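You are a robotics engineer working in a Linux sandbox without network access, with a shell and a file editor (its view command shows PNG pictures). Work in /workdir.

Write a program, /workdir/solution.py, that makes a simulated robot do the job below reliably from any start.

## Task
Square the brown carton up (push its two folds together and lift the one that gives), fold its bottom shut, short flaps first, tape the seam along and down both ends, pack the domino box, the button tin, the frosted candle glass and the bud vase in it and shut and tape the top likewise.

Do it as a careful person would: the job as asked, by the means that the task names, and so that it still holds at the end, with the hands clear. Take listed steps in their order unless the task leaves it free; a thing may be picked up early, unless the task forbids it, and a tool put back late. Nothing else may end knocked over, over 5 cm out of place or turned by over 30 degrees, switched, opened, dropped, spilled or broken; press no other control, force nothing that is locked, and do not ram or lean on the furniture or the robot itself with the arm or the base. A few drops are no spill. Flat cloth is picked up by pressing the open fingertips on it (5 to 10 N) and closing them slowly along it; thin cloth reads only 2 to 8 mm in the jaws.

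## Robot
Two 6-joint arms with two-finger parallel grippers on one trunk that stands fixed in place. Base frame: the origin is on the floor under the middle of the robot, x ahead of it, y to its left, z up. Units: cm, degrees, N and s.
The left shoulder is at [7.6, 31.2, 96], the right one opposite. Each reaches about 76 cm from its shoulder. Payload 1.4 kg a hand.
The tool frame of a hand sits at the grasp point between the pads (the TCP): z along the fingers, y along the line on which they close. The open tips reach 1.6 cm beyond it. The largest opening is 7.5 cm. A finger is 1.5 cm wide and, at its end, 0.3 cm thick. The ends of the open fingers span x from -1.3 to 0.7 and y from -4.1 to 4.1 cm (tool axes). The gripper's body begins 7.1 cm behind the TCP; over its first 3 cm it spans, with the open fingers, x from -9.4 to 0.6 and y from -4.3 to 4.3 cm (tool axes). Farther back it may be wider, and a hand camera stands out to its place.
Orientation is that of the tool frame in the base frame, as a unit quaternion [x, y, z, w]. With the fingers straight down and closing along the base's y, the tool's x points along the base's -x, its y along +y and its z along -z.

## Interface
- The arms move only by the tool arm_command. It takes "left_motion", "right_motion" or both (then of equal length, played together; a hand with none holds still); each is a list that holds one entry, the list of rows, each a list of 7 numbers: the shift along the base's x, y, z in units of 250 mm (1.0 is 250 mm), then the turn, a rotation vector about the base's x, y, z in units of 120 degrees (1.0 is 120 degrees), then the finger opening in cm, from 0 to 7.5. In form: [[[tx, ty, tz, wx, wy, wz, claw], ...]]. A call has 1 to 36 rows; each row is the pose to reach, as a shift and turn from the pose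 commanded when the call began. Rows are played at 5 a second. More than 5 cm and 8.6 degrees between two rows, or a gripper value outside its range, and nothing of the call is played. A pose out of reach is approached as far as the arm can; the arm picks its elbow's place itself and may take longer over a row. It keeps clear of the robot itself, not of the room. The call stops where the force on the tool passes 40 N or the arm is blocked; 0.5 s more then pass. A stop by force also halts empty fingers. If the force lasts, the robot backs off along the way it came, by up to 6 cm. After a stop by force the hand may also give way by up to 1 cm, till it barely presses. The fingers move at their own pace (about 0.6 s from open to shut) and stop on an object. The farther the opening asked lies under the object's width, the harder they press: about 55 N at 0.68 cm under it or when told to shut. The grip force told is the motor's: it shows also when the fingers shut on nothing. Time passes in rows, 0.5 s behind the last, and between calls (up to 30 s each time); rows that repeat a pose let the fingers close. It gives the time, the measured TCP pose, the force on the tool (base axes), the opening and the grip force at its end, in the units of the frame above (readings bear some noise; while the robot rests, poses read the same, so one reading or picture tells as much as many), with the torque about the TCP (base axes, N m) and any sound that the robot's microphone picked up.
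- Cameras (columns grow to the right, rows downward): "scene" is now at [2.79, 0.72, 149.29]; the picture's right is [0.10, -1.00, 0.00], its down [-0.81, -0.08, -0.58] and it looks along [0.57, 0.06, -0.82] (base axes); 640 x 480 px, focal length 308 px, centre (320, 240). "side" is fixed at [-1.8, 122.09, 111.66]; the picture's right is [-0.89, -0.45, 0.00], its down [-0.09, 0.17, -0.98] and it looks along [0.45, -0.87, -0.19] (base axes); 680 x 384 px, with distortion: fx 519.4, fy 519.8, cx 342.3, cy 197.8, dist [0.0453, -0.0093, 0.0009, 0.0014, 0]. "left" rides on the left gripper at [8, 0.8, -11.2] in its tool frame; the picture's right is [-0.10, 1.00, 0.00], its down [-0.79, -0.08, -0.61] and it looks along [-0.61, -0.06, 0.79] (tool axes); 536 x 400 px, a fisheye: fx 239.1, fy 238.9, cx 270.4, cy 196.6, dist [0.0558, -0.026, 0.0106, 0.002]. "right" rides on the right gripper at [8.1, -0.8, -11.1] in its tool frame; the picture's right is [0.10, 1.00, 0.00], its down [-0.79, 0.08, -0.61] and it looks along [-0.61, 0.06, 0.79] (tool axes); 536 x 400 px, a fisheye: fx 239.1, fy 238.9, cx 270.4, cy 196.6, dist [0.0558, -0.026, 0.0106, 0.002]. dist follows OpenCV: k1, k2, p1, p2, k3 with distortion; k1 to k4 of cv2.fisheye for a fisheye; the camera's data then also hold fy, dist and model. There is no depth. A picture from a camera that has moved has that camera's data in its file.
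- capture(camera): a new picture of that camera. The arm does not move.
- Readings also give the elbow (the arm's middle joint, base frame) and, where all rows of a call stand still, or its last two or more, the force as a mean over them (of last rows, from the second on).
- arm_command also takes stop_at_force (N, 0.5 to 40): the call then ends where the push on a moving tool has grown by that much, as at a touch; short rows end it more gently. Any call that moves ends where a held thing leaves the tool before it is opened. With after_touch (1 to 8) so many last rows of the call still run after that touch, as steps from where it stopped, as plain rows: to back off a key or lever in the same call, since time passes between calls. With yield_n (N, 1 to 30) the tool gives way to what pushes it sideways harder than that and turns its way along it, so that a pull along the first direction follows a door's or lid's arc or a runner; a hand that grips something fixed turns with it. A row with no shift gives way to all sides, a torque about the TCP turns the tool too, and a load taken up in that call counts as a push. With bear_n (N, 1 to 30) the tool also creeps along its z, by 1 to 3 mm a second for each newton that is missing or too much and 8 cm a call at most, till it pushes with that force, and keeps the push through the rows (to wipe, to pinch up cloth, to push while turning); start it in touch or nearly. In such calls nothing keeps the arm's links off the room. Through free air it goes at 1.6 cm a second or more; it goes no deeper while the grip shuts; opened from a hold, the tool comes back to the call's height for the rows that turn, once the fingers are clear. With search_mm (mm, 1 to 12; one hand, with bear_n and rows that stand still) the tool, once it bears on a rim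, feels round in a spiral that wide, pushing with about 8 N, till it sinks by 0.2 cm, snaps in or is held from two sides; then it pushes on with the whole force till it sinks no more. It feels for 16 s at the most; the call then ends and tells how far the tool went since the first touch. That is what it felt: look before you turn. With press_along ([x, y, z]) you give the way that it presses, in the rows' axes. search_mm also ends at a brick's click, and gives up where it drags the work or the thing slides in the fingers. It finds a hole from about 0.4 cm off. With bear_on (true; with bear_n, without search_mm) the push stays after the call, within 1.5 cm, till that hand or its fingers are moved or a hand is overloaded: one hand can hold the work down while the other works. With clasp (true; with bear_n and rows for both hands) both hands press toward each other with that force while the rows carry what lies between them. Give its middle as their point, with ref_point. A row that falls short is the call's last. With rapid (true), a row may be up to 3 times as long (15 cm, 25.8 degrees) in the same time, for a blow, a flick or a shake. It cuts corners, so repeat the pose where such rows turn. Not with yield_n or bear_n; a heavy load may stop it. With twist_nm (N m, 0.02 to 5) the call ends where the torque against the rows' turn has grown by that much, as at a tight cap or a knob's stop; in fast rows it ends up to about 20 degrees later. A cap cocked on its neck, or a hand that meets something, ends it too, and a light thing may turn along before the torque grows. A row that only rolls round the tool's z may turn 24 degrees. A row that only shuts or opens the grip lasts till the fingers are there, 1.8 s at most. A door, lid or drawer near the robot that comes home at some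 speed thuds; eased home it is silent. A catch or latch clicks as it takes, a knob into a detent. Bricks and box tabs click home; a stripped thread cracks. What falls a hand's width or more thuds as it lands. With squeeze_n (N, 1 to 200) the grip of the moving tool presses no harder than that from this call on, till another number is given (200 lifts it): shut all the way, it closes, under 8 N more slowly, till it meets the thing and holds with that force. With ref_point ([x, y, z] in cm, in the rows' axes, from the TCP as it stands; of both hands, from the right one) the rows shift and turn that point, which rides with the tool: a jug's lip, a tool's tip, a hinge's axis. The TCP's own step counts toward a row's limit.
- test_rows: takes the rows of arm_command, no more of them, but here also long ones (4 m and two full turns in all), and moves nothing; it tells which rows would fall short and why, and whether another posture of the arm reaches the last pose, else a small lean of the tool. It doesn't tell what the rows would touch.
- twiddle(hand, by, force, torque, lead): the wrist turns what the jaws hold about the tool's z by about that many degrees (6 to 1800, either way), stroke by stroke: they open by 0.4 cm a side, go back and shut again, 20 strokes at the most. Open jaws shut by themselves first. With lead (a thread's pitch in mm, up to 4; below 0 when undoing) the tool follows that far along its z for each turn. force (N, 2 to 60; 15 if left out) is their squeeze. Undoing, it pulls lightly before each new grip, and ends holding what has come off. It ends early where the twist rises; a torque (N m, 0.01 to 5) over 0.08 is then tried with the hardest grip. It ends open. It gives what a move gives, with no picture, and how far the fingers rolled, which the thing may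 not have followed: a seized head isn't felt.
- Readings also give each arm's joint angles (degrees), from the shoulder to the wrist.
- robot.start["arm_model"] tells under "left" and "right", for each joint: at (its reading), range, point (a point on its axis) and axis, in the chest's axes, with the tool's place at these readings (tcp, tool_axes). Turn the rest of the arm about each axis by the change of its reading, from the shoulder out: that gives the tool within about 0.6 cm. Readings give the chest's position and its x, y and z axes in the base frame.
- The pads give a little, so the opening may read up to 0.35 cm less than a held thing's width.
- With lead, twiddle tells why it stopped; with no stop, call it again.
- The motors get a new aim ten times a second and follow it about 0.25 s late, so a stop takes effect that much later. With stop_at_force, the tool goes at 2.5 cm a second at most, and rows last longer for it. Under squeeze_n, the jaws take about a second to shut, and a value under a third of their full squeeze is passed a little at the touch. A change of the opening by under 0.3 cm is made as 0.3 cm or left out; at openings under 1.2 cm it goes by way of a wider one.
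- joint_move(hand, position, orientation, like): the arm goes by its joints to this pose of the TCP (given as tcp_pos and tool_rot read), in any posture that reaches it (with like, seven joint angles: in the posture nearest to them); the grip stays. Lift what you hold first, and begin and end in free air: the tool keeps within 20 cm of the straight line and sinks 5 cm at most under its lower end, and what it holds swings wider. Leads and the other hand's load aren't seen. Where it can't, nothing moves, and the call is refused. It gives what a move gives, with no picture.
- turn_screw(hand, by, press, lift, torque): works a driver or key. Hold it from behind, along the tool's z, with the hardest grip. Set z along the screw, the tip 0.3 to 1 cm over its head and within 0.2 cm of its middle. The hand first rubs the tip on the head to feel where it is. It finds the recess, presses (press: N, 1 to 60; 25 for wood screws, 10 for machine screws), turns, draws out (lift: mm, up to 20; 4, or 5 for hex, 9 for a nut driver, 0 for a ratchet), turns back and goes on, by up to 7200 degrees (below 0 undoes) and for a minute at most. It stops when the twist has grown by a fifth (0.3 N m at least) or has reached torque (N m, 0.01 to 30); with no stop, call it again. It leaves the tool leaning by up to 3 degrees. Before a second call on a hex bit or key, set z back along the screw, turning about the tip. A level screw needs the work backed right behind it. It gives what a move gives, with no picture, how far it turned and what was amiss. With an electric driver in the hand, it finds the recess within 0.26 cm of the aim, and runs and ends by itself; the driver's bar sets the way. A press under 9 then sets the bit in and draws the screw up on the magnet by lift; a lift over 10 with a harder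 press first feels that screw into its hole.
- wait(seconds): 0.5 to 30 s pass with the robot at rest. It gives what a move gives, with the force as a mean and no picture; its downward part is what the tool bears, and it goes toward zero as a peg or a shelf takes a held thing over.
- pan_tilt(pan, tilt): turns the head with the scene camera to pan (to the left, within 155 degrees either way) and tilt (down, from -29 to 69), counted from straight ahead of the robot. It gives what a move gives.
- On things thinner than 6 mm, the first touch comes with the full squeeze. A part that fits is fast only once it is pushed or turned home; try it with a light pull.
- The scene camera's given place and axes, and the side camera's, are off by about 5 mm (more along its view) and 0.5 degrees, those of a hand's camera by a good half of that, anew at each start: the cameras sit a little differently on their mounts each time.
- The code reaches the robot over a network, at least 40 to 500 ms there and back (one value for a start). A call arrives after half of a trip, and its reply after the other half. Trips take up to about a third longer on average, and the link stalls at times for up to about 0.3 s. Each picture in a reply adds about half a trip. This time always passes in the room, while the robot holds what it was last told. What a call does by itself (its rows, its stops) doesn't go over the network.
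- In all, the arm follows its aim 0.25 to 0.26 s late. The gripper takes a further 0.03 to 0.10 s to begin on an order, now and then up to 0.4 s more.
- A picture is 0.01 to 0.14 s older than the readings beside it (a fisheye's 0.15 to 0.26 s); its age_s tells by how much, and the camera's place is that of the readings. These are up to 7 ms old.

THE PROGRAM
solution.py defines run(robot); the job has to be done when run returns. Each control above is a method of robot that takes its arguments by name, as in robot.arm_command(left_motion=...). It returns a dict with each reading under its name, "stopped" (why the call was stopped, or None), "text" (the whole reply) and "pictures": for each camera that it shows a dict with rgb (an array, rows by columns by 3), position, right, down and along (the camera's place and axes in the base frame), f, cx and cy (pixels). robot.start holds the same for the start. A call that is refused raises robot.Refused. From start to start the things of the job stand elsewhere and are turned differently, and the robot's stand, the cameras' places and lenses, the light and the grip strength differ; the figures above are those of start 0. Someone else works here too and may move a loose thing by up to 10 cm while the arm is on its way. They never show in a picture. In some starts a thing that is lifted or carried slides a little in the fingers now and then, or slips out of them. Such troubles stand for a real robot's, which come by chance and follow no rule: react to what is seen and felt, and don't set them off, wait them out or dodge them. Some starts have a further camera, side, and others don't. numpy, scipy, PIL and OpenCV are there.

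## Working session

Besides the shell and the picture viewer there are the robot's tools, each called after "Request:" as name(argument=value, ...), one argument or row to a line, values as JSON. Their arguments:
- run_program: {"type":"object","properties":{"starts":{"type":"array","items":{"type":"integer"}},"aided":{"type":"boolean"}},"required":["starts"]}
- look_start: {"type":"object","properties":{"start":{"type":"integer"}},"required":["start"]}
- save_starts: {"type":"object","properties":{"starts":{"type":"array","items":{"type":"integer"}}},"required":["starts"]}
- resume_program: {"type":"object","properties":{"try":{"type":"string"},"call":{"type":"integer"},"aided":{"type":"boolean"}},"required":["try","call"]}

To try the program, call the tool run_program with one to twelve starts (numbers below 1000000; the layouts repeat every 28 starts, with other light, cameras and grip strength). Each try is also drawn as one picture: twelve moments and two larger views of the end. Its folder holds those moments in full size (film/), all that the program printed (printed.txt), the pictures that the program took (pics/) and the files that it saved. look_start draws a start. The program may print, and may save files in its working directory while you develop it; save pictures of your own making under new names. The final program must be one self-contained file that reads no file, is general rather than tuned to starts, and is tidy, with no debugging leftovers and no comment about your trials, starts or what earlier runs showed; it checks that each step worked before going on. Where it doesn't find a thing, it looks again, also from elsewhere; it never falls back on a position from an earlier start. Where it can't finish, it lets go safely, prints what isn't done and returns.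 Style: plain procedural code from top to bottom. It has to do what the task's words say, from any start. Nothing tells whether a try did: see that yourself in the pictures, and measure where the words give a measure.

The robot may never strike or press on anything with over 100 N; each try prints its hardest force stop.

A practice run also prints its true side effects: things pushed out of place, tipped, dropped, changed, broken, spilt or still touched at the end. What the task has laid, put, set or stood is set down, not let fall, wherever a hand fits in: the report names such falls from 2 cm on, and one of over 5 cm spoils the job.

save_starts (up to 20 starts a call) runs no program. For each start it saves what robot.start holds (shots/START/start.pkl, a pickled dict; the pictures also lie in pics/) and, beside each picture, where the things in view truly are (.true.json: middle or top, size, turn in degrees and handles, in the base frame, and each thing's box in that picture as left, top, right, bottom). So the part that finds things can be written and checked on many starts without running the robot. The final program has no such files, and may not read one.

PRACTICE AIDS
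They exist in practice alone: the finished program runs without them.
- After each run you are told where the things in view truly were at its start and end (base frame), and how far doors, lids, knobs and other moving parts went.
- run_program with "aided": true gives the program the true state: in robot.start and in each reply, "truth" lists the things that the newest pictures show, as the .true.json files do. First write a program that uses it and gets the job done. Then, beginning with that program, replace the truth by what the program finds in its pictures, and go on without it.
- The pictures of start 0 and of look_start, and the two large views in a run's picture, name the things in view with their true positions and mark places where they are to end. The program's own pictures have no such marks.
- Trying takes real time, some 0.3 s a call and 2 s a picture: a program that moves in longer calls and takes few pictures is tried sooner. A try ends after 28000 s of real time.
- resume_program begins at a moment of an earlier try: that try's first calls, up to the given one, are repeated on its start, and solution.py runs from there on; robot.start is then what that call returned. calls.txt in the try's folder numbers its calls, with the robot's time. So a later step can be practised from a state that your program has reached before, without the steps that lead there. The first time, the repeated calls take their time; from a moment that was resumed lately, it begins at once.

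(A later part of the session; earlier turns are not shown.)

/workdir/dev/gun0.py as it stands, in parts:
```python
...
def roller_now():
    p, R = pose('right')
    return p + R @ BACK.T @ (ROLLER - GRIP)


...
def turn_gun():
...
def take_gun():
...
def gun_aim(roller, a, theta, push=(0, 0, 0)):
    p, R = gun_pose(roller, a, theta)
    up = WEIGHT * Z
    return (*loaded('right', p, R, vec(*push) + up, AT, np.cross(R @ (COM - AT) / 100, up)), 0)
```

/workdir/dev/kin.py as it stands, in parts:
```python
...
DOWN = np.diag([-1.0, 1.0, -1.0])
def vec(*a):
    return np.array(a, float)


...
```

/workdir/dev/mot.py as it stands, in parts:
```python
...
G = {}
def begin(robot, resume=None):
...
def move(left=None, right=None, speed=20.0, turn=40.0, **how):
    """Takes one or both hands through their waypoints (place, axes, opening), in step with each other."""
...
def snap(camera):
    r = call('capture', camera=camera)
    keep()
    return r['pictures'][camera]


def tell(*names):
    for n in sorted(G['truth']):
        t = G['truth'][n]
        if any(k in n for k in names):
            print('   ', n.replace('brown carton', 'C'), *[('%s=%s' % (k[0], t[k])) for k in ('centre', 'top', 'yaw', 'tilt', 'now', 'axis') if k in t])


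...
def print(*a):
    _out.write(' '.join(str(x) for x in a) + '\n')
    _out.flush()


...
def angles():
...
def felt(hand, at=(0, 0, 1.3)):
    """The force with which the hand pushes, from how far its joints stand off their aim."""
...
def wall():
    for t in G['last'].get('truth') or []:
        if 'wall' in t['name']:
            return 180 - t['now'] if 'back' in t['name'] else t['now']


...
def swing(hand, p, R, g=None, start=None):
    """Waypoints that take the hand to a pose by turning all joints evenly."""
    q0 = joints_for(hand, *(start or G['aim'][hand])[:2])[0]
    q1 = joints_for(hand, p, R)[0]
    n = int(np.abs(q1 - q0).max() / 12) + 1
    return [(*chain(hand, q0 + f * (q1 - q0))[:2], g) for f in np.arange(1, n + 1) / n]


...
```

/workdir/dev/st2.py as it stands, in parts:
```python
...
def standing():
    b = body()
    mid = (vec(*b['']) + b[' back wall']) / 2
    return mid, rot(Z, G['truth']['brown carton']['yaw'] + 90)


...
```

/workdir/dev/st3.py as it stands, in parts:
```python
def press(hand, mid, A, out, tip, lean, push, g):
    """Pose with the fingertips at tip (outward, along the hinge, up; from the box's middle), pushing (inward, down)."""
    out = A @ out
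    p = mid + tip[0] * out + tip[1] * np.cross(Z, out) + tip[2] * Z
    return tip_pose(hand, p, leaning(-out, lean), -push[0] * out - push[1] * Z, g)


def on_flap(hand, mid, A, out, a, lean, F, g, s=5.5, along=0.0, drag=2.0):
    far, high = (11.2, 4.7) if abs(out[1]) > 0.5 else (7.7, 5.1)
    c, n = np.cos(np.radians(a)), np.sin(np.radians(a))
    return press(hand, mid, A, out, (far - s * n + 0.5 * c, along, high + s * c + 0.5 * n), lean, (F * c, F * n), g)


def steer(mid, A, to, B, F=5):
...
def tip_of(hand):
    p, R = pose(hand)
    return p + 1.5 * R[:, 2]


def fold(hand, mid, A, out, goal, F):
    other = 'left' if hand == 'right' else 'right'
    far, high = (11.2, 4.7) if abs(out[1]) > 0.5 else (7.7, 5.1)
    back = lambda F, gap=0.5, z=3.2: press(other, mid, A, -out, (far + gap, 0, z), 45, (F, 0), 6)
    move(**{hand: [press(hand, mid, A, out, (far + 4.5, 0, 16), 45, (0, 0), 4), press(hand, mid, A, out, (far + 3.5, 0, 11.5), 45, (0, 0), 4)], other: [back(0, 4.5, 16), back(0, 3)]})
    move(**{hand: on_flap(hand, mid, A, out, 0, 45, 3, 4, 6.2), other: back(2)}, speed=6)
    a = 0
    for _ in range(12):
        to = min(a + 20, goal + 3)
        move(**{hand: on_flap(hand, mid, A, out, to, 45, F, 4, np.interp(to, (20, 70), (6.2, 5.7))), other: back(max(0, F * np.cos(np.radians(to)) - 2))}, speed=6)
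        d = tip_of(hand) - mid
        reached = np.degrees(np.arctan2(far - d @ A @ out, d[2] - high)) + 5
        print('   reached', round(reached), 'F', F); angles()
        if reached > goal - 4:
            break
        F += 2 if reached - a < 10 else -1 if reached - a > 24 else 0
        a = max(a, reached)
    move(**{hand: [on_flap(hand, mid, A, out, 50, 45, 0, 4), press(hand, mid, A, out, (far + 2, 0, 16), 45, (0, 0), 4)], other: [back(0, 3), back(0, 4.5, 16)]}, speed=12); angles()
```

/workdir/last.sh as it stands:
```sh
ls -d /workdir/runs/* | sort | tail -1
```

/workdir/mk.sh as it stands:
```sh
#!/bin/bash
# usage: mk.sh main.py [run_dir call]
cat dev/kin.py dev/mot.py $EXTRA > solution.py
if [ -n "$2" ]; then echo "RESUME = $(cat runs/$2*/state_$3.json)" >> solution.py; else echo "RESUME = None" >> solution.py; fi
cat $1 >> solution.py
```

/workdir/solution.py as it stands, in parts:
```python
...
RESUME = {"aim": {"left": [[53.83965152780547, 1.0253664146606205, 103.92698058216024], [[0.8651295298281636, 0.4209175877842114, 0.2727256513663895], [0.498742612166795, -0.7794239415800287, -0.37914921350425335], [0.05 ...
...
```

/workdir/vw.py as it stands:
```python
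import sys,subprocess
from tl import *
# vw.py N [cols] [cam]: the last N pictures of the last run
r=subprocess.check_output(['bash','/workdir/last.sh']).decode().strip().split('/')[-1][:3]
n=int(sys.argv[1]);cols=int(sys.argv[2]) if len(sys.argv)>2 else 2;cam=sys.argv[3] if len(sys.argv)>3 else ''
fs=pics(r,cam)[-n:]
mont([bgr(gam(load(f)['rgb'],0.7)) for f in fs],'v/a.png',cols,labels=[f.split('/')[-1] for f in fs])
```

```bash
cd /workdir; ./lg 90 170 | grep -v '^#.*|.*|' | cut -c1-150; ./py vw.py 2
```

```text
 reached 32 F 9
 wall 87.5 bot FBLR 6 29 89 88 top 0 - 0 0 C [37.0, -11.7, 86.6] -54.0 90 I [43.2, -7.2, 91.1] -54.0
 reached 53 F 8
 wall 87.5 bot FBLR 6 52 89 89 top 0 - 0 0 C [37.0, -11.7, 86.6] -54.0 90 I [43.2, -7.2, 91.1] -54.0
 reached 73 F 8
 wall 87.4 bot FBLR 6 74 89 89 top 0 1 0 - C [37.0, -11.7, 86.6] -54.0 90 I [43.2, -7.2, 91.1] -54.0
 reached 86 F 8
 wall 87.4 bot FBLR 5 90 90 90 top 0 2 0 - C [37.0, -11.7, 86.6] -54.0 90 I [43.2, -7.1, 91.1] -54.0
 reached 86 F 8
 wall 87.4 bot FBLR 5 90 90 90 top 0 2 0 - C [37.0, -11.7, 86.6] -54.0 90 I [43.2, -7.1, 91.1] -54.0
 reached 86 F 10
 wall 87.4 bot FBLR 5 90 90 90 top 0 2 0 - C [37.1, -11.7, 86.6] -54.0 90 I [43.2, -7.1, 91.1] -54.0
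 reached 87 F 12
 wall 87.4 bot FBLR 5 90 90 90 top -0 2 0 - C [37.1, -11.7, 86.6] -54.0 90 I [43.2, -7.1, 91.1] -54.0
 wall 87.4 bot FBLR 1 50 90 90 top -0 2 0 - C [37.1, -11.6, 86.6] -54.0 90 I [43.3, -7.1, 91.1] -54.0
 reached 15 F 9
 wall 87.4 bot FBLR 13 50 90 89 top -0 1 0 - C [37.9, -13.2, 88.2] -47.0 96 I [43.9, -7.7, 91.8] -47.0
 reached 15 F 9
 wall 87.4 bot FBLR 3 50 90 89 top -0 2 0 - C [38.5, -12.8, 88.5] -47.0 98 I [44.4, -7.2, 92.0] -47.0
 reached 16 F 11
 wall 87.4 bot FBLR 2 50 90 89 top -0 1 0 - C [38.4, -12.9, 88.6] -47.0 98 I [44.4, -7.2, 92.0] -47.0
 reached 17 F 13
 wall 87.4 bot FBLR 2 50 90 89 top -0 3 0 - C [38.5, -12.8, 88.4] -47.0 97 I [44.4, -7.3, 91.9] -47.0
 reached 19 F 15
 wall 87.4 bot FBLR 4 50 90 89 top -0 5 0 - C [38.5, -12.8, 88.2] -47.0 96 I [44.4, -7.3, 91.8] -47.0
 reached 18 F 17
 wall 87.4 bot FBLR 5 50 90 89 top -0 6 0 - C [38.5, -12.8, 87.9] -47.0 95 I [44.3, -7.3, 91.7] -47.0
 reached 16 F 19
 wall 87.4 bot FBLR 7 50 90 89 top -0 8 0 - C [38.5, -12.8, 87.6] -47.0 94 I [44.3, -7.4, 91.5] -47.0
 reached 9 F 21
 wall 87.4 bot FBLR 8 50 90 89 top -0 9 0 - C [38.4, -12.9, 87.4] -47.0 93 I [44.1, -7.5, 91.4] -47.0
 reached -11 F 23
 wall 87.4 bot FBLR 11 50 90 89 top -0 10 0 - C [38.2, -13.0, 87.0] -47.0 92 I [43.9, -7.7, 91.2] -47.0
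 reached -60 F 25
 wall 87.4 bot FBLR 13 50 90 89 top -0 11 0 - C [38.0, -13.1, 86.6] -47.0 90 I [43.7, -7.9, 91.0] -47.0
 reached -60 F 27
 wall 87.4 bot FBLR 13 50 90 89 top -0 11 0 - C [38.0, -13.1, 86.6] -47.0 90 I [43.6, -7.9, 91.0] -47.0
 reached -72 F 29
 wall 87.4 bot FBLR 13 50 90 89 top -0 10 0 - C [38.0, -13.1, 86.7] -47.0 91 I [43.6, -7.9, 91.1] -47.0
 wall 87.4 bot FBLR 1 50 88 89 top 0 1 0 - C [37.8, -13.4, 86.6] -47.0 90 I [43.4, -8.1, 91.1] -47.0
 wall 87.4 bot FBLR 1 50 88 89 top 0 1 0 - C [37.8, -13.4, 86.6] -47.0 90 I [43.4, -8.1, 91.1] -47.0
#78 t=129.8 | L p[37.6 -2.9 93.1] e[2.2 -3.2 4.9] r[-9 -9 -1] F[1 1 9] g6.02/0 
 wall 87.4 bot FBLR 1 90 90 90 top 0 1 0 - C [37.6, -13.3, 86.8] -47.0 90 I [43.1, -8.0, 91.2] -47.0
#79 t=131.8 | L p[37.9 -2.4 92.3] e[6 -6.2 8.8] r[-16 -19 -1] F[-2 2 20] g3.54/0 
 wall 87.4 bot FBLR 1 90 90 90 top 3 -1 0 - C [37.5, -13.6, 86.6] -46.0 90 I [43.1, -8.4, 91.1] -46.0
#81 t=133.6 | R p[46.6 -43 79.1] e[0 0.4 0.9] r[1 0 -1] F[0 -0 1] g5.98/0 
#82 t=134.8 | R p[47.3 -43.2 77] e[0.7 0.2 1.1] r[0 -1 -1] F[1 0 2] g5.98/0 
#83 t=137.4 | R p[47.4 -43.3 76.8] e[0.7 0.1 0.9] r[-0 -2 -0] F[0 0 2] g2.18/30 
#84 t=140.6 | R p[48.2 -51.4 77.4] e[0.5 -0 0.9] r[-0 -1 -0] F[-0 0 -1] g2.18/30 
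#85 t=142.3 | R p[48.2 -51.4 77.4] e[0.6 0 0.9] r[-0 -1 -0] F[-0 -0 -0] g5.98/0 
#86 t=143.5 | R p[48.4 -51.4 87.4] e[0.8 0 -0.8] r[-0 -2 -0] F[1 -0 -1] g5.98/0 
 red tape gun c=[52.2, -44.4, 76.9] y=49.0 t=0
OUT OF REACH right -5 [-23 69 19 92 90 -34]
#87 t=149.5 | R p[50.2 -48.9 79.1] e[0.1 0.6 0.9] r[0 0 1] F[0 1 1] g5.98/0 
#88 t=150.5 | R p[50.8 -49.6 78.2] e[0.9 0.4 1.3] r[-1 -1 1] F[-0 -0 2] g5.98/0 
#89 t=151.7 | R p[50.6 -49.7 76.5] e[0.8 0.4 1.3] r[-1 -1 1] F[-0 1 2] g5.98/0 
#90 t=154.4 | R p[50.5 -49.7 76] e[0.6 0.4 0.8] r[-1 -1 0] F[-2 1 3] g2.18/30 
 red tape gun c=[52.2, -44.4, 76.9] y=49.0 t=0
#91 t=156.8 | R p[49.5 -49.8 85.9] e[-0.4 0.2 -3.3] r[-1 4 0] F[0 -1 -6] g2.18/31 
 red tape gun c=[51.3, -44.7, 86.3] y=50.0 t=4
 wall 87.4 bot FBLR 1 90 90 90 top 2 -0 0 - C [37.6, -13.6, 86.6] -46.0 90 I [43.2, -8.3, 91.1] -46.0
```

```bash
cd /workdir; python - <<'EOF'
s=open('dev/st3.py').read()
s=s[:s.index('def fold(')]
s+='''def fold(hand, mid, A, out, goal, rest=3.2):
    other = 'left' if hand == 'right' else 'right'
    far, high = (11.2, 4.7) if abs(out[1]) > 0.5 else (7.7, 5.1)
    back = lambda F, gap=0.5, z=rest: press(other, mid, A, -out, (far + gap, 0, z), 45, (F, 0), 6)
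    move(**{hand: [press(hand, mid, A, out, (far + 4.5, 0, 16), 45, (0, 0), 4), press(hand, mid, A, out, (far + 3.5, 0, 11.5), 45, (0, 0), 4)], other: [back(0, 4.5, 16), back(0, 3)]})
    F, a = 2.0, -10
    for _ in range(14):
        to = min(a + 18, goal + 3)
        c, n = np.cos(np.radians(to)), np.sin(np.radians(to))
        s = np.interp(to, (10, 50), (6.2, 5.7))
        move(**{hand: press(hand, mid, A, out, (far - s * n + 0.5 * c, 0, high + s * c + 0.5 * n), 45, (F * c, F * n + 1.5 * c), 4), other: back(max(1.5, F * c - 1))}, speed=5)
        d = tip_of(hand) - mid
        a = np.degrees(np.arctan2(far - d @ A @ out, d[2] - high)) + 5
        print('   to', round(to), 'reached', round(a), 's', np.hypot(far - d @ A @ out, d[2] - high).round(1), 'F', round(F, 1), felt(hand).round(1)); angles()
        if a > goal - 5 or F > 16:
            break
        F += 0.18 * (to - a)
    move(**{hand: [on_flap(hand, mid, A, out, 50, 45, 0, 4), press(hand, mid, A, out, (far + 2, 0, 16), 45, (0, 0), 4)], other: [back(0, 3), back(0, 4.5, 16)]}, speed=12); angles()
'''
open('dev/st3.py','w').write(s)
EOF
cat > dev/main.py <<'EOF'
def run(robot):
    begin(robot, RESUME)
    snap('scene')
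    mid, A = standing()
    fold('right', mid, A, -X, 90, 6.0)
    snap('scene')
    mid, A = standing()
    fold('left', mid, A, X, 90, 3.8)
    snap('scene'); angles()
EOF
EXTRA="dev/st1.py dev/st2.py dev/st3.py dev/gun0.py" ./mk.sh dev/main.py 053 49
```

```text
(no output)
```

Request:
resume_program(
  try="053_start30",
  call=49,
  aided=true,
)

```text
start 30: the program ran to its end; ended at 121 s after 26 calls; force stops 0; side effects: none; picture: runs/055_start30/film.png
truly, at the start (base frame, cm): brown carton middle [45.9, 0.6, 74.2], turned -94.0 degrees; domino box middle [76.9, 38.0, 75.7], turned -177.0 degrees; brown carton inside top [41.4, 0.9, 81.8], turned -94.0 degrees; button tin middle [66.2, 24.9, 75.7], turned 152.0 degrees; frosted candle glass middle [71.4, -9.8, 77.2], turned 155.0 degrees; bud vase middle [73.3, -26.9, 77.6], turned -66.0 degrees; brown carton back bottom flap middle [35.9, -13.7, 75.1], turned to 0.0 degrees (shut 90.0, open 0.0); brown carton front bottom flap middle [37.0, 1.2, 74.2], turned to 0.0 degrees (shut 90.0, open 0.0); brown carton left bottom flap middle [37.6, 4.7, 74.8], turned to 0.0 degrees (shut 90.0, open 0.0); short shaker middle [42.5, 40.0, 76.7], turned -101.0 degrees; brown carton back wall middle [44.7, -14.4, 75.1], turned to 178.0 degrees (shut 90.0, open 0.0); brown carton left wall middle [46.1, 4.1, 74.8], turned to 2.0 degrees (shut 90.0, open 0.0); tall shaker middle [46.5, 26.0, 78.7], turned -81.0 degrees; brown carton back top flap middle [53.6, -15.0, 75.1], turned to 0.0 degrees (shut 90.0, open 0.0); brown carton front top flap middle [54.7, -0.1, 74.2], turned to 0.0 degrees (shut 90.0, open 0.0); brown carton left top flap middle [54.6, 3.4, 74.8], turned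 to 0.0 degrees (shut 90.0, open 0.0)
truly, at the end (base frame, cm): brown carton middle [40.4, -12.8, 86.6], turned -42.0 degrees; domino box middle [76.9, 38.0, 75.7], turned -177.0 degrees; brown carton inside top [45.5, -7.1, 91.1], turned -42.0 degrees; button tin middle [66.2, 24.9, 75.7], turned 152.0 degrees; frosted candle glass middle [71.4, -9.8, 77.2], turned 155.0 degrees; bud vase middle [73.3, -26.9, 77.6], turned -66.0 degrees; brown carton front bottom flap middle [40.5, -12.7, 95.5], turned to 1.4 degrees (shut 90.0, open 0.0); brown carton back bottom flap middle [49.1, -4.0, 94.1], turned to 51.2 degrees (shut 90.0, open 0.0); brown carton back wall middle [51.1, -1.7, 86.6], turned to 92.6 degrees (shut 90.0, open 0.0); brown carton left bottom flap middle [40.1, -2.5, 91.4], turned to 88.9 degrees (shut 90.0, open 0.0); brown carton right bottom flap middle [51.4, -12.1, 91.4], turned to 89.2 degrees (shut 90.0, open 0.0); brown carton left wall middle [37.4, 0.2, 86.6], turned to 87.4 degrees (shut 90.0, open 0.0); brown carton right wall middle [54.1, -14.7, 86.6], turned to 87.4 degrees (shut 90.0, open 0.0); brown carton back top flap middle [51.1, -1.8, 77.8], turned to 0.7 degrees (shut 90.0, open 0.0); brown carton front top flap middle [40.4, -12.7, 77.8], turned to 0.8 degrees (shut 90.0, open 0.0); brown carton left top flap middle [37.4, 0.2, 78.2], turned to 0.0 degrees (shut 90.0, open 0.0)
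truly, parts that move: brown carton back bottom flap turns from 90 (shut) to 0 (open) degrees: 0 at the start, -14.2 to 90.3 on the way, 51.2 at the end; brown carton front bottom flap turns from 90 (shut) to 0 (open) degrees: 0 at the start, 0 to 11.7 on the way, 1.4 at the end; brown carton left bottom flap turns from 90 (shut) to 0 (open) degrees: 0 at the start, 0 to 91.3 on the way, 88.9 at the end; brown carton back wall turns from 90 (shut) to 0 (open) degrees: 178 at the start, 92.5 to 178 on the way, 92.6 at the end; brown carton left wall turns from 90 (shut) to 0 (open) degrees: 2 at the start, 2 to 87.5 on the way, 87.4 at the end; brown carton back top flap turns from 90 (shut) to 0 (open) degrees: 0 at the start, -4.5 to 3 on the way, 0.7 at the end; brown carton front top flap turns from 90 (shut) to 0 (open) degrees: 0 at the start, 0 to 1.6 on the way, 0.8 at the end; brown carton left top flap turns from 90 (shut) to 0 (open) degrees: 0 at the start, 0 to 0 on the way, 0 at the end
```

```bash
cd /workdir; ./lg 90 170 | grep -v '^#.*|.*|' | cut -c1-150; ./py vw.py 2
```

```text
 to 8 reached -12 s 4.6 F 2.0 [2.4 1.5 0.5]
 wall 87.4 bot FBLR 5 4 91 92 top 1 1 0 - C [36.3, -12.3, 86.6] -54.0 90 I [42.4, -7.7, 91.1] -54.0
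 to 6 reached -4 s 4.9 F 5.6 [3.9 2.6 0.7]
 wall 87.4 bot FBLR 6 18 91 92 top 1 2 0 - C [36.9, -12.3, 86.6] -52.0 90 I [42.9, -7.6, 91.1] -52.0
 to 14 reached 7 s 4.9 F 7.4 [5.2 3.5 -1]
 wall 87.4 bot FBLR 9 25 91 92 top 1 2 - 0 C [38.5, -12.7, 86.7] -46.0 90 I [44.1, -7.4, 91.1] -46.0
 to 25 reached 8 s 3.3 F 8.7 [5.5 4.1 -0.9]
 wall 87.4 bot FBLR 11 25 91 92 top 0 3 0 - C [38.6, -12.6, 86.6] -46.0 90 I [44.2, -7.3, 91.1] -46.0
 to 26 reached 8 s 3.1 F 11.7 [7.5 5.6 -2.2]
 wall 87.4 bot FBLR 11 26 91 88 top 0 3 0 - C [38.6, -12.6, 86.6] -46.0 90 I [44.2, -7.3, 91.1] -46.0
 to 26 reached 8 s 2.7 F 14.9 [8.8 6.8 -2.5]
 wall 87.4 bot FBLR 11 27 91 88 top 0 3 0 - C [38.6, -12.6, 86.6] -46.0 90 I [44.2, -7.3, 91.1] -46.0
 to 26 reached 10 s 2.7 F 18.1 [10.7 8.1 -3.8]
 wall 87.4 bot FBLR 12 28 91 88 top 0 3 0 - C [38.6, -12.6, 86.6] -46.0 90 I [44.2, -7.3, 91.1] -46.0
 wall 87.4 bot FBLR 1 10 91 88 top 0 2 - 0 C [40.5, -12.2, 86.6] -43.0 90 I [45.7, -6.5, 91.1] -43.0
 to 8 reached 13 s 5.9 F 2.0 [-0.8 -0.6 -1.1]
 wall 87.4 bot FBLR 2 14 91 88 top 0 - 0 0 C [40.4, -12.6, 86.6] -42.0 90 I [45.5, -6.9, 91.1] -42.0
 to 31 reached 21 s 5.7 F 1.1 [-1.1 -1.8 -2.6]
 wall 87.5 bot FBLR 2 20 89 88 top 0 - 0 0 C [40.4, -12.6, 86.6] -42.0 90 I [45.5, -6.9, 91.1] -42.0
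 to 39 reached 24 s 5.6 F 2.8 [-2.2 -3.4 -4.4]
 wall 87.5 bot FBLR 2 21 89 88 top 0 - 0 0 C [40.4, -12.6, 86.6] -42.0 90 I [45.5, -6.9, 91.1] -42.0
 to 42 reached 28 s 5.1 F 5.6 [-3.5 -4.9 -5.6]
 wall 87.5 bot FBLR 2 25 89 88 top 1 - 0 0 C [40.4, -12.7, 86.6] -42.0 90 I [45.5, -6.9, 91.1] -42.0
 to 46 reached 35 s 4.9 F 8.0 [-4.5 -6.1 -7.5]
 wall 87.5 bot FBLR 3 30 89 88 top 1 0 0 - C [40.4, -12.7, 86.6] -42.0 90 I [45.5, -6.9, 91.1] -42.0
 to 53 reached 59 s 4.9 F 10.1 [-4.8 -4.9 -7.3]
 wall 87.5 bot FBLR 3 58 89 89 top 1 0 0 - C [40.4, -12.7, 86.6] -42.0 90 I [45.5, -6.9, 91.1] -42.0
 to 77 reached 69 s 4.6 F 9.1 [-2.3 -3.8 -10.2]
 wall 87.5 bot FBLR 3 70 89 89 top 1 1 0 - C [40.4, -12.7, 86.6] -42.0 90 I [45.5, -6.9, 91.1] -42.0
 to 87 reached 83 s 4.4 F 10.4 [-1 -2.9 -11.6]
 wall 87.5 bot FBLR 2 90 90 90 top 1 1 0 - C [40.4, -12.7, 86.6] -42.0 90 I [45.5, -6.9, 91.1] -42.0
 to 93 reached 83 s 4.3 F 11.2 [0.1 -2.9 -13.7]
 wall 87.5 bot FBLR 2 90 90 90 top 1 1 0 - C [40.4, -12.7, 86.6] -42.0 90 I [45.5, -6.9, 91.1] -42.0
 to 93 reached 83 s 4.3 F 13.1 [0.1 -2.7 -15.5]
 wall 87.5 bot FBLR 2 90 90 90 top 1 1 0 - C [40.4, -12.7, 86.6] -42.0 90 I [45.5, -6.9, 91.1] -42.0
 to 93 reached 84 s 4.2 F 14.9 [0.1 -2.6 -17.2]
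 wall 87.5 bot FBLR 2 90 90 90 top 1 1 0 - C [40.4, -12.7, 86.6] -42.0 90 I [45.5, -6.9, 91.1] -42.0
 to 93 reached 85 s 4.2 F 16.5 [0.2 -2.5 -18.8]
 wall 87.5 bot FBLR 2 90 90 90 top 1 1 0 - C [40.4, -12.7, 86.6] -42.0 90 I [45.5, -6.9, 91.1] -42.0
 wall 87.4 bot FBLR 1 51 89 89 top 1 1 0 - C [40.4, -12.8, 86.6] -42.0 90 I [45.5, -7.1, 91.1] -42.0
 wall 87.4 bot FBLR 1 51 89 89 top 1 1 0 - C [40.4, -12.8, 86.6] -42.0 90 I [45.5, -7.1, 91.1] -42.0
```

```bash
cd /workdir
python - <<'EOF'
s=open('dev/st3.py').read()
s=s.replace("def fold(hand, mid, A, out, goal, rest=3.2):","def fold(hand, mid, A, out, goal, rest=3.2, alone=False):")
s=s.replace("""    move(**{hand: [press(hand, mid, A, out, (far + 4.5""","""    if alone:
        still = tuple(G['aim'][other])
        back = lambda *a: still
    move(**{hand: [press(hand, mid, A, out, (far + 4.5""")
s=s.replace("if a > goal - 5 or F > 16","if a > goal - 9 or F > 16")
open('dev/st3.py','w').write(s)
EOF
cat > dev/main.py <<'EOF'
def run(robot):
    begin(robot, RESUME)
    snap('scene')
    mid, A = standing()
    move(left=[on_flap('left', mid, A, X, 40, 45, 0, 4), on_flap('left', mid, A, X, 60, 45, 4, 4), on_flap('left', mid, A, X, 90, 45, 8, 4), on_flap('left', mid, A, X, 90, 45, 18, 4)], speed=6); angles()
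    mid, A = standing()
    fold('right', mid, A, -X, 90, alone=True)
    snap('scene'); angles()
EOF
ls runs/055*/state* | tail -2; EXTRA="dev/st1.py dev/st2.py dev/st3.py dev/gun0.py" ./mk.sh dev/main.py 055 75
```

```text
runs/055_start30/state_74.json
runs/055_start30/state_75.json
```

Request:
resume_program(
  try="055_start30",
  call=75,
  aided=true,
)

```text
start 30: the program ran to its end; ended at 135 s after 11 calls; force stops 0; side effects: sold carton back bottom is still touched; picture: runs/056_start30/film.png
truly, at the start (base frame, cm): brown carton middle [45.9, 0.6, 74.2], turned -94.0 degrees; domino box middle [76.9, 38.0, 75.7], turned -177.0 degrees; brown carton inside top [41.4, 0.9, 81.8], turned -94.0 degrees; button tin middle [66.2, 24.9, 75.7], turned 152.0 degrees; frosted candle glass middle [71.4, -9.8, 77.2], turned 155.0 degrees; bud vase middle [73.3, -26.9, 77.6], turned -66.0 degrees; brown carton back bottom flap middle [35.9, -13.7, 75.1], turned to 0.0 degrees (shut 90.0, open 0.0); brown carton front bottom flap middle [37.0, 1.2, 74.2], turned to 0.0 degrees (shut 90.0, open 0.0); brown carton left bottom flap middle [37.6, 4.7, 74.8], turned to 0.0 degrees (shut 90.0, open 0.0); short shaker middle [42.5, 40.0, 76.7], turned -101.0 degrees; brown carton back wall middle [44.7, -14.4, 75.1], turned to 178.0 degrees (shut 90.0, open 0.0); brown carton left wall middle [46.1, 4.1, 74.8], turned to 2.0 degrees (shut 90.0, open 0.0); tall shaker middle [46.5, 26.0, 78.7], turned -81.0 degrees; brown carton back top flap middle [53.6, -15.0, 75.1], turned to 0.0 degrees (shut 90.0, open 0.0); brown carton front top flap middle [54.7, -0.1, 74.2], turned to 0.0 degrees (shut 90.0, open 0.0); brown carton left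 top flap middle [54.6, 3.4, 74.8], turned to 0.0 degrees (shut 90.0, open 0.0)
truly, at the end (base frame, cm): brown carton middle [40.9, -12.3, 86.6], turned -41.0 degrees; domino box middle [76.9, 38.0, 75.7], turned -177.0 degrees; brown carton inside top [45.8, -6.4, 91.1], turned -41.0 degrees; button tin middle [66.2, 24.9, 75.7], turned 152.0 degrees; frosted candle glass middle [71.4, -9.8, 77.2], turned 155.0 degrees; bud vase middle [73.3, -26.9, 77.6], turned -66.0 degrees; brown carton back bottom flap middle [48.9, -3.9, 91.6], turned to 90.3 degrees (shut 90.0, open 0.0); brown carton front bottom flap middle [40.9, -12.2, 95.5], turned to 1.4 degrees (shut 90.0, open 0.0); brown carton back wall middle [51.3, -1.0, 86.6], turned to 92.6 degrees (shut 90.0, open 0.0); brown carton left bottom flap middle [40.4, -2.0, 91.3], turned to 90.2 degrees (shut 90.0, open 0.0); brown carton right bottom flap middle [51.8, -11.3, 91.3], turned to 90.0 degrees (shut 90.0, open 0.0); brown carton left wall middle [37.6, 0.6, 86.6], turned to 87.4 degrees (shut 90.0, open 0.0); brown carton right wall middle [54.6, -13.9, 86.6], turned to 87.4 degrees (shut 90.0, open 0.0); brown carton back top flap middle [50.9, -1.5, 77.7], turned to 9.0 degrees (shut 90.0, open 0.0); brown carton left top flap middle [37.6, 0.6, 78.1], turned to 0.0 degrees (shut 90.0, open 0.0); brown carton front top flap middle [40.9, -12.2, 77.8], turned to 2.5 degrees (shut 90.0, open 0.0)
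truly, parts that move: brown carton back bottom flap turns from 90 (shut) to 0 (open) degrees: 0 at the start, -14.2 to 90.3 on the way, 90.3 at the end; brown carton front bottom flap turns from 90 (shut) to 0 (open) degrees: 0 at the start, 0 to 11.7 on the way, 1.4 at the end; brown carton left bottom flap turns from 90 (shut) to 0 (open) degrees: 0 at the start, 0 to 91.3 on the way, 90.2 at the end; brown carton back wall turns from 90 (shut) to 0 (open) degrees: 178 at the start, 92.5 to 178 on the way, 92.6 at the end; brown carton left wall turns from 90 (shut) to 0 (open) degrees: 2 at the start, 2 to 87.5 on the way, 87.4 at the end; brown carton back top flap turns from 90 (shut) to 0 (open) degrees: 0 at the start, -4.5 to 13.2 on the way, 9 at the end; brown carton front top flap turns from 90 (shut) to 0 (open) degrees: 0 at the start, -1.8 to 2.5 on the way, 2.5 at the end; brown carton left top flap turns from 90 (shut) to 0 (open) degrees: 0 at the start, 0 to 0 on the way, 0 at the end
```

```bash
cd /workdir; ./lg 90 170 | grep -v '^#.*|.*|' | cut -c1-150; ./py vw.py 2
```

```text
#77 t=125.8 | L p[47.4 -4 93.6] e[3.1 -3.4 8.5] r[-13 -12 -1] F[2 -0 20] g3.94/0 
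 wall 87.4 bot FBLR 1 90 90 90 top - 0 0 0 C [40.1, -13.2, 86.6] -41.0 90 I [45.1, -7.3, 91.1] -41.0
 to 8 reached 2 s 5.4 F 2.0 [1.7 0.8 -0.6]
 wall 87.4 bot FBLR 2 90 90 90 top - 0 0 0 C [40.1, -13.2, 86.6] -41.0 90 I [45.1, -7.3, 91.1] -41.0
 to 20 reached 7 s 4.3 F 3.1 [2.7 2.2 -0.6]
 wall 87.4 bot FBLR 4 90 90 90 top -0 2 0 - C [40.2, -13.0, 86.6] -41.0 90 I [45.2, -7.2, 91.1] -41.0
 to 25 reached 12 s 3.8 F 5.5 [3.8 3.5 -1.1]
 wall 87.4 bot FBLR 5 90 90 90 top -2 4 0 - C [40.4, -12.8, 86.6] -41.0 90 I [45.4, -7.0, 91.1] -41.0
 to 30 reached 21 s 3.4 F 7.7 [4.3 4.2 -1.7]
 wall 87.4 bot FBLR 5 90 90 90 top -2 8 0 - C [40.7, -12.4, 86.6] -41.0 90 I [45.7, -6.5, 91.1] -41.0
 to 39 reached 39 s 2.4 F 9.3 [4.3 4.1 -2]
 wall 87.4 bot FBLR 4 90 90 90 top -2 11 0 - C [41.0, -12.1, 86.6] -41.0 90 I [46.0, -6.2, 91.0] -41.0
 to 57 reached 85 s 1.6 F 9.4 [4 4.1 -4.3]
 wall 87.4 bot FBLR 7 90 90 90 top -2 13 0 - C [41.3, -11.8, 86.6] -41.0 91 I [46.3, -5.9, 91.0] -41.0
 wall 87.4 bot FBLR 1 90 90 90 top 2 9 0 - C [40.9, -12.3, 86.6] -41.0 90 I [45.9, -6.4, 91.1] -41.0
 wall 87.4 bot FBLR 1 90 90 90 top 2 9 0 - C [40.9, -12.3, 86.6] -41.0 90 I [45.9, -6.4, 91.1] -41.0
```

```bash
cd /workdir; python - <<'EOF'
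s=open('dev/st3.py').read()
s=s[:s.index('def fold(')]
s+='''def fold(hand, mid, A, out, steps, rest=3.5):
    other = 'left' if hand == 'right' else 'right'
    far, high = (11.2, 4.7) if abs(out[1]) > 0.5 else (7.7, 5.1)
    back = lambda F, gap=0.5, z=rest: press(other, mid, A, -out, (far + gap, 0, z), 45, (F, 0), 6)
    move(**{hand: [press(hand, mid, A, out, (far + 6, 0, 16), 25, (0, 0), 4), press(hand, mid, A, out, (far + 5, 0, 10.5), 20, (0, 0), 4)], other: [back(0, 4.5, 16), back(0, 3)]})
    for inward, up, lean, H, V in steps:
        move(**{hand: press(hand, mid, A, out, (far - inward, 0, high + up), lean, (H, V), 4), other: back(max(1.5, H - 2))}, speed=5)
        d = tip_of(hand) - mid
        print('   to', inward, up, 'at', (far - d @ A @ out).round(1), (d[2] - high).round(1), 'back', ((mid - tip_of(other)) @ A @ out - far).round(1), felt(hand).round(1)); angles()
    move(**{hand: [on_flap(hand, mid, A, out, 50, 45, 0, 4), press(hand, mid, A, out, (far + 2, 0, 16), 45, (0, 0), 4)], other: [back(0, 3), back(0, 4.5, 16)]}, speed=12); angles()
'''
open('dev/st3.py','w').write(s)
EOF
cat > dev/main.py <<'EOF'
def run(robot):
    begin(robot, RESUME)
    snap('scene')
    mid, A = standing()
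    fold('right', mid, A, -X, ((-2.2, 5, 18, 2, 0), (-1, 5, 18, 6, 2), (0.5, 5, 18, 8, 3), (2, 5, 20, 8, 4), (3.5, 4, 28, 7, 6), (4.8, 2.5, 35, 4, 8), (5.3, 0.3, 42, 1, 9)))
    snap('scene'); angles()
EOF
EXTRA="dev/st1.py dev/st2.py dev/st3.py dev/gun0.py" ./mk.sh dev/main.py 055 75
```

```text
(no output)
```

Request:
resume_program(
  try="055_start30",
  call=75,
  aided=true,
)

```text
start 30: the program ran to its end; ended at 135 s after 11 calls; force stops 0; side effects: none; picture: runs/057_start30/film.png
truly, at the start (base frame, cm): brown carton middle [45.9, 0.6, 74.2], turned -94.0 degrees; domino box middle [76.9, 38.0, 75.7], turned -177.0 degrees; brown carton inside top [41.4, 0.9, 81.8], turned -94.0 degrees; button tin middle [66.2, 24.9, 75.7], turned 152.0 degrees; frosted candle glass middle [71.4, -9.8, 77.2], turned 155.0 degrees; bud vase middle [73.3, -26.9, 77.6], turned -66.0 degrees; brown carton back bottom flap middle [35.9, -13.7, 75.1], turned to 0.0 degrees (shut 90.0, open 0.0); brown carton front bottom flap middle [37.0, 1.2, 74.2], turned to 0.0 degrees (shut 90.0, open 0.0); brown carton left bottom flap middle [37.6, 4.7, 74.8], turned to 0.0 degrees (shut 90.0, open 0.0); short shaker middle [42.5, 40.0, 76.7], turned -101.0 degrees; brown carton back wall middle [44.7, -14.4, 75.1], turned to 178.0 degrees (shut 90.0, open 0.0); brown carton left wall middle [46.1, 4.1, 74.8], turned to 2.0 degrees (shut 90.0, open 0.0); tall shaker middle [46.5, 26.0, 78.7], turned -81.0 degrees; brown carton back top flap middle [53.6, -15.0, 75.1], turned to 0.0 degrees (shut 90.0, open 0.0); brown carton front top flap middle [54.7, -0.1, 74.2], turned to 0.0 degrees (shut 90.0, open 0.0); brown carton left top flap middle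 [54.6, 3.4, 74.8], turned to 0.0 degrees (shut 90.0, open 0.0)
truly, at the end (base frame, cm): brown carton middle [40.8, -12.9, 86.6], turned -40.0 degrees; domino box middle [76.9, 38.0, 75.7], turned -177.0 degrees; brown carton inside top [45.7, -7.0, 91.1], turned -40.0 degrees; button tin middle [66.2, 24.9, 75.7], turned 152.0 degrees; frosted candle glass middle [71.4, -9.8, 77.2], turned 155.0 degrees; bud vase middle [73.3, -26.9, 77.6], turned -66.0 degrees; brown carton front bottom flap middle [42.6, -10.7, 94.3], turned to 47.3 degrees (shut 90.0, open 0.0); brown carton back bottom flap middle [49.3, -3.9, 94.1], turned to 50.9 degrees (shut 90.0, open 0.0); brown carton back wall middle [51.2, -1.6, 86.6], turned to 92.6 degrees (shut 90.0, open 0.0); brown carton left bottom flap middle [40.3, -2.6, 91.4], turned to 89.2 degrees (shut 90.0, open 0.0); brown carton right bottom flap middle [51.7, -11.9, 91.4], turned to 88.7 degrees (shut 90.0, open 0.0); brown carton left wall middle [37.5, 0.0, 86.6], turned to 87.4 degrees (shut 90.0, open 0.0); brown carton right wall middle [54.5, -14.5, 86.6], turned to 87.4 degrees (shut 90.0, open 0.0); brown carton front top flap middle [40.8, -12.9, 77.8], turned to -0.0 degrees (shut 90.0, open 0.0); brown carton back top flap middle [51.1, -1.7, 77.8], turned to 2.0 degrees (shut 90.0, open 0.0); brown carton left top flap middle [37.5, 0.0, 78.2], turned to 0.0 degrees (shut 90.0, open 0.0)
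truly, parts that move: brown carton back bottom flap turns from 90 (shut) to 0 (open) degrees: 0 at the start, 0 to 51.2 on the way, 50.9 at the end; brown carton front bottom flap turns from 90 (shut) to 0 (open) degrees: 0 at the start, 0 to 90.3 on the way, 47.3 at the end; brown carton left bottom flap turns from 90 (shut) to 0 (open) degrees: 0 at the start, 0 to 90 on the way, 89.2 at the end; brown carton back wall turns from 90 (shut) to 0 (open) degrees: 178 at the start, 92 to 178 on the way, 92.6 at the end; brown carton left wall turns from 90 (shut) to 0 (open) degrees: 2 at the start, 2 to 88 on the way, 87.4 at the end; brown carton back top flap turns from 90 (shut) to 0 (open) degrees: 0 at the start, 0 to 3.5 on the way, 2 at the end; brown carton front top flap turns from 90 (shut) to 0 (open) degrees: 0 at the start, -0.5 to 1 on the way, -0 at the end; brown carton left top flap turns from 90 (shut) to 0 (open) degrees: 0 at the start, 0 to 0 on the way, 0 at the end
```

```bash
cd /workdir; ./lg 90 170 | grep -v '^#.*|.*|' | cut -c1-150; ./py vw.py 2
```

```text
 to -2.2 5 at -1.7 5.3 back 0.4 [1 0.2 -0.9]
 wall 87.4 bot FBLR 2 51 89 89 top - 0 0 0 C [40.2, -13.4, 86.6] -41.0 90 I [45.2, -7.6, 91.1] -41.0
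 to -1 5 at -0.0 5.3 back 0.3 [3.2 2.8 -1.9]
 wall 88.0 bot FBLR 14 51 89 89 top - 0 0 0 C [40.4, -13.6, 86.7] -40.0 90 I [45.3, -7.7, 91.2] -40.0
 to 0.5 5 at 1.3 5.3 back 0.3 [4.5 4.7 -3.1]
 wall 88.0 bot FBLR 22 51 89 88 top - 0 0 0 C [40.4, -13.5, 86.8] -40.0 91 I [45.4, -7.6, 91.2] -40.0
 to 2 5 at 2.1 5.0 back 0.3 [5.1 5.5 -3.8]
 wall 87.5 bot FBLR 31 51 89 89 top - 1 0 0 C [40.4, -13.4, 86.7] -40.0 90 I [45.3, -7.5, 91.2] -40.0
 to 3.5 4 at 3.9 3.2 back 0.3 [3.1 4.2 -2.4]
 wall 87.6 bot FBLR 58 51 89 89 top 1 2 0 - C [40.4, -13.4, 86.6] -40.0 90 I [45.4, -7.6, 91.1] -40.0
 to 4.8 2.5 at 4.5 1.6 back 0.5 [1.8 2.7 -5.5]
 wall 87.6 bot FBLR 80 51 89 89 top 1 2 0 - C [40.4, -13.4, 86.6] -40.0 90 I [45.4, -7.6, 91.1] -40.0
 to 5.3 0.3 at 4.7 0.8 back 0.7 [3.9 3.8 -13.4]
 wall 87.6 bot FBLR 90 51 90 90 top -0 4 0 - C [40.5, -13.3, 86.6] -40.0 90 I [45.5, -7.4, 91.1] -40.0
 wall 87.4 bot FBLR 47 51 89 89 top -0 2 0 - C [40.8, -12.9, 86.6] -40.0 90 I [45.7, -7.0, 91.1] -40.0
 wall 87.4 bot FBLR 47 51 89 89 top -0 2 0 - C [40.8, -12.9, 86.6] -40.0 90 I [45.7, -7.0, 91.1] -40.0
```

```bash
cd /workdir
cat > dev/main.py <<'EOF'
def run(robot):
    begin(robot, RESUME)
    snap('scene')
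    mid, A = standing()
    hold = lambda z, F, g: press('left', mid, A, Y, (5, 0, z), 45, (0, F), g)
    move(left=swing('left', *hold(16, 0, 6)), right=swing('right', vec(42, -38, 97), DOWN, 6))
    move(left=[hold(9.5, 0, 6), hold(7.5, 12, 6)], speed=6); angles()
    move(left=[hold(6, 18, 4.5), hold(6, 20, 3.5)], speed=6); angles()
    snap('scene')
    turn_gun()
    take_gun()
    snap('scene'); angles()
    mid, A = standing()
    a = A[:, 1]
    S = lambda along, up: mid + along * a + up * Z
    first = gun_aim(S(-19, 6), a, 80)
    move(right=[(G['aim']['right'][0] + 8 * Z, None, 0)] , speed=10)
    move(right=swing('right', *first), speed=12, turn=30)
    print('roller', (A.T @ (roller_now() - mid)).round(1)); tell('gun')
    snap('scene'); snap('right'); snap('left')
EOF
EXTRA="dev/st1.py dev/st2.py dev/st3.py dev/gun0.py" ./mk.sh dev/main.py 057 86
```

```text
(no output)
```

Request:
resume_program(
  try="057_start30",
  call=86,
  aided=true,
)

```text
start 30: the program ran to its end; ended at 182 s after 23 calls; force stops 0; side effects: sold carton back bottom is still touched; sold carton front bottom is still touched; tape gun is still touched; picture: runs/058_start30/film.png
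truly, at the start (base frame, cm): brown carton middle [45.9, 0.6, 74.2], turned -94.0 degrees; domino box middle [76.9, 38.0, 75.7], turned -177.0 degrees; brown carton inside top [41.4, 0.9, 81.8], turned -94.0 degrees; button tin middle [66.2, 24.9, 75.7], turned 152.0 degrees; frosted candle glass middle [71.4, -9.8, 77.2], turned 155.0 degrees; bud vase middle [73.3, -26.9, 77.6], turned -66.0 degrees; brown carton back bottom flap middle [35.9, -13.7, 75.1], turned to 0.0 degrees (shut 90.0, open 0.0); brown carton front bottom flap middle [37.0, 1.2, 74.2], turned to 0.0 degrees (shut 90.0, open 0.0); brown carton left bottom flap middle [37.6, 4.7, 74.8], turned to 0.0 degrees (shut 90.0, open 0.0); short shaker middle [42.5, 40.0, 76.7], turned -101.0 degrees; brown carton back wall middle [44.7, -14.4, 75.1], turned to 178.0 degrees (shut 90.0, open 0.0); brown carton left wall middle [46.1, 4.1, 74.8], turned to 2.0 degrees (shut 90.0, open 0.0); tall shaker middle [46.5, 26.0, 78.7], turned -81.0 degrees; brown carton back top flap middle [53.6, -15.0, 75.1], turned to 0.0 degrees (shut 90.0, open 0.0); brown carton front top flap middle [54.7, -0.1, 74.2], turned to 0.0 degrees (shut 90.0, open 0.0); brown carton left top flap middle [54.6, 3.4, 74.8], turned to 0.0 degrees (shut 90.0, open 0.0)
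truly, at the end (base frame, cm): brown carton middle [40.7, -12.9, 86.6], turned -40.0 degrees; domino box middle [76.9, 38.0, 75.7], turned -177.0 degrees; brown carton inside top [45.6, -7.0, 91.1], turned -40.0 degrees; button tin middle [66.2, 24.9, 75.7], turned 152.0 degrees; frosted candle glass middle [71.4, -9.8, 77.2], turned 155.0 degrees; bud vase middle [73.3, -26.9, 77.6], turned -66.0 degrees; brown carton left bottom flap middle [40.1, -2.6, 91.3], turned to 90.0 degrees (shut 90.0, open 0.0); red tape gun middle [63.3, -21.5, 106.0], turned -51.0 degrees; brown carton front bottom flap middle [43.1, -10.0, 91.7], turned to 90.3 degrees (shut 90.0, open 0.0); brown carton left wall middle [37.3, 0.0, 86.6], turned to 87.5 degrees (shut 90.0, open 0.0); brown carton back bottom flap middle [48.6, -4.5, 91.7], turned to 90.1 degrees (shut 90.0, open 0.0); brown carton back wall middle [51.1, -1.6, 86.6], turned to 92.5 degrees (shut 90.0, open 0.0); brown carton right bottom flap middle [51.6, -11.9, 91.3], turned to 90.1 degrees (shut 90.0, open 0.0); brown carton left top flap middle [37.3, 0.0, 78.2], turned to 0.0 degrees (shut 90.0, open 0.0); brown carton front top flap middle [40.7, -12.9, 77.8], turned to 0.3 degrees (shut 90.0, open 0.0); brown carton back top flap middle [51.0, -1.6, 77.8], turned to 1.5 degrees (shut 90.0, open 0.0)
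truly, parts that move: brown carton back bottom flap turns from 90 (shut) to 0 (open) degrees: 0 at the start, 0 to 90.1 on the way, 90.1 at the end; brown carton front bottom flap turns from 90 (shut) to 0 (open) degrees: 0 at the start, 0 to 90.3 on the way, 90.3 at the end; brown carton left bottom flap turns from 90 (shut) to 0 (open) degrees: 0 at the start, 0 to 90 on the way, 90 at the end; brown carton back wall turns from 90 (shut) to 0 (open) degrees: 178 at the start, 92 to 178 on the way, 92.5 at the end; brown carton left wall turns from 90 (shut) to 0 (open) degrees: 2 at the start, 2 to 88 on the way, 87.5 at the end; brown carton back top flap turns from 90 (shut) to 0 (open) degrees: 0 at the start, 0 to 3.5 on the way, 1.5 at the end; brown carton front top flap turns from 90 (shut) to 0 (open) degrees: 0 at the start, -0.5 to 1 on the way, 0.3 at the end; brown carton left top flap turns from 90 (shut) to 0 (open) degrees: 0 at the start, 0 to 0 on the way, 0 at the end
```

```bash
cd /workdir; ./lg 90 170 | cut -c1-150; ./py vw.py 4
```

```text
#88 t=140.8 | L p[41.4 -3.3 102.7] e[0 0 -1] r[2 1 -1] F[3 -3 1] g6.02/0 | R p[42 -37.9 97.1] e[0 0.1 0.1] r[0 -0 1] F[-4 2 -3] g5.98/0 
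#89 t=144.6 | L p[40.6 -2.5 94] e[3.6 -3.2 5.9] r[-9 -10 -0] F[0 0 10] g5.98/0 
 wall 87.4 bot FBLR 81 78 90 89 top 0 2 0 - C [40.8, -12.9, 86.6] -40.0 90 I [45.7, -7.0, 91.1] -40.0
#90 t=146.5 | L p[40.1 -2.3 92.6] e[6.6 -6.3 9.4] r[-17 -18 -0] F[-2 1 22] g3.57/2 
 wall 87.4 bot FBLR 90 90 90 90 top -0 2 0 - C [40.7, -12.8, 86.6] -40.0 90 I [45.7, -7.0, 91.1] -40.0
#92 t=148.4 | R p[46.5 -43.1 79] e[-0.1 0.3 0.8] r[1 0 -0] F[1 -0 0] g5.98/0 
#93 t=149.6 | R p[47.1 -43.3 77] e[0.5 0.1 1] r[0 -1 -0] F[0 -0 3] g5.98/0 
#94 t=152.1 | R p[47.1 -43.5 76.7] e[0.5 -0.1 0.8] r[-0 -1 -0] F[-3 0 2] g2.18/31 
#95 t=155.3 | R p[48.2 -51.5 77.6] e[0.5 -0.1 1.1] r[-0 -1 -0] F[-0 0 -0] g2.18/30 
#96 t=156.7 | R p[48.2 -51.5 77.5] e[0.6 -0.1 1] r[-0 -2 -0] F[0 0 2] g5.98/0 
#97 t=157.9 | R p[48.3 -51.6 87.2] e[0.7 -0.2 -1] r[-0 -1 -0] F[0 0 0] g5.98/0 
 red tape gun c=[52.4, -44.2, 76.9] y=50.0 t=0
OUT OF REACH right -1 [-23 66 26 89 90 -39]
#98 t=163.7 | R p[50.2 -49 79] e[-0.1 0.4 0.8] r[1 0 1] F[1 0 1] g5.98/0 
#99 t=164.6 | R p[50.9 -49.5 78.3] e[0.5 0.2 1.3] r[-0 -1 1] F[-1 -0 1] g5.98/0 
#100 t=165.8 | R p[50.9 -49.6 76.7] e[0.5 0.1 1.4] r[-0 -1 1] F[-1 1 2] g5.98/0 
#101 t=168.6 | R p[50.8 -49.7 76.4] e[0.3 0 1.1] r[-0 -1 1] F[-2 0 4] g2.18/31 
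 red tape gun c=[52.4, -44.3, 76.9] y=51.0 t=0
#102 t=170.9 | R p[49.8 -49.9 85.9] e[-0.7 -0.1 -3.4] r[-0 4 0] F[0 1 -6] g2.18/30 
 red tape gun c=[51.6, -44.6, 86.0] y=51.0 t=5
 wall 87.5 bot FBLR 90 90 90 90 top 0 2 0 - C [40.7, -12.9, 86.6] -40.0 90 I [45.6, -7.0, 91.1] -40.0
OUT OF REACH right 1 [-29 51 41 87 90 102]
#104 t=172.4 | R p[49.8 -50.6 94.1] e[-0.7 -0.8 -3.2] r[-2 5 -1] F[1 -2 -6] g2.18/30 
#105 t=180.2 | R p[62.8 -22.7 108.8] e[0.5 -0.5 -5.2] r[2 10 -2] F[6 -1 -2] g2.18/31 
#106 t=181.7 | R p[61.6 -19.3 111.3] e[0.8 -0.4 -5.4] r[2 11 -1] F[6 -1 -2] g2.18/30 
roller [-0.2 -19 5.1]
 red tape gun c=[63.3, -21.5, 106.0] y=-52.0 t=89
```

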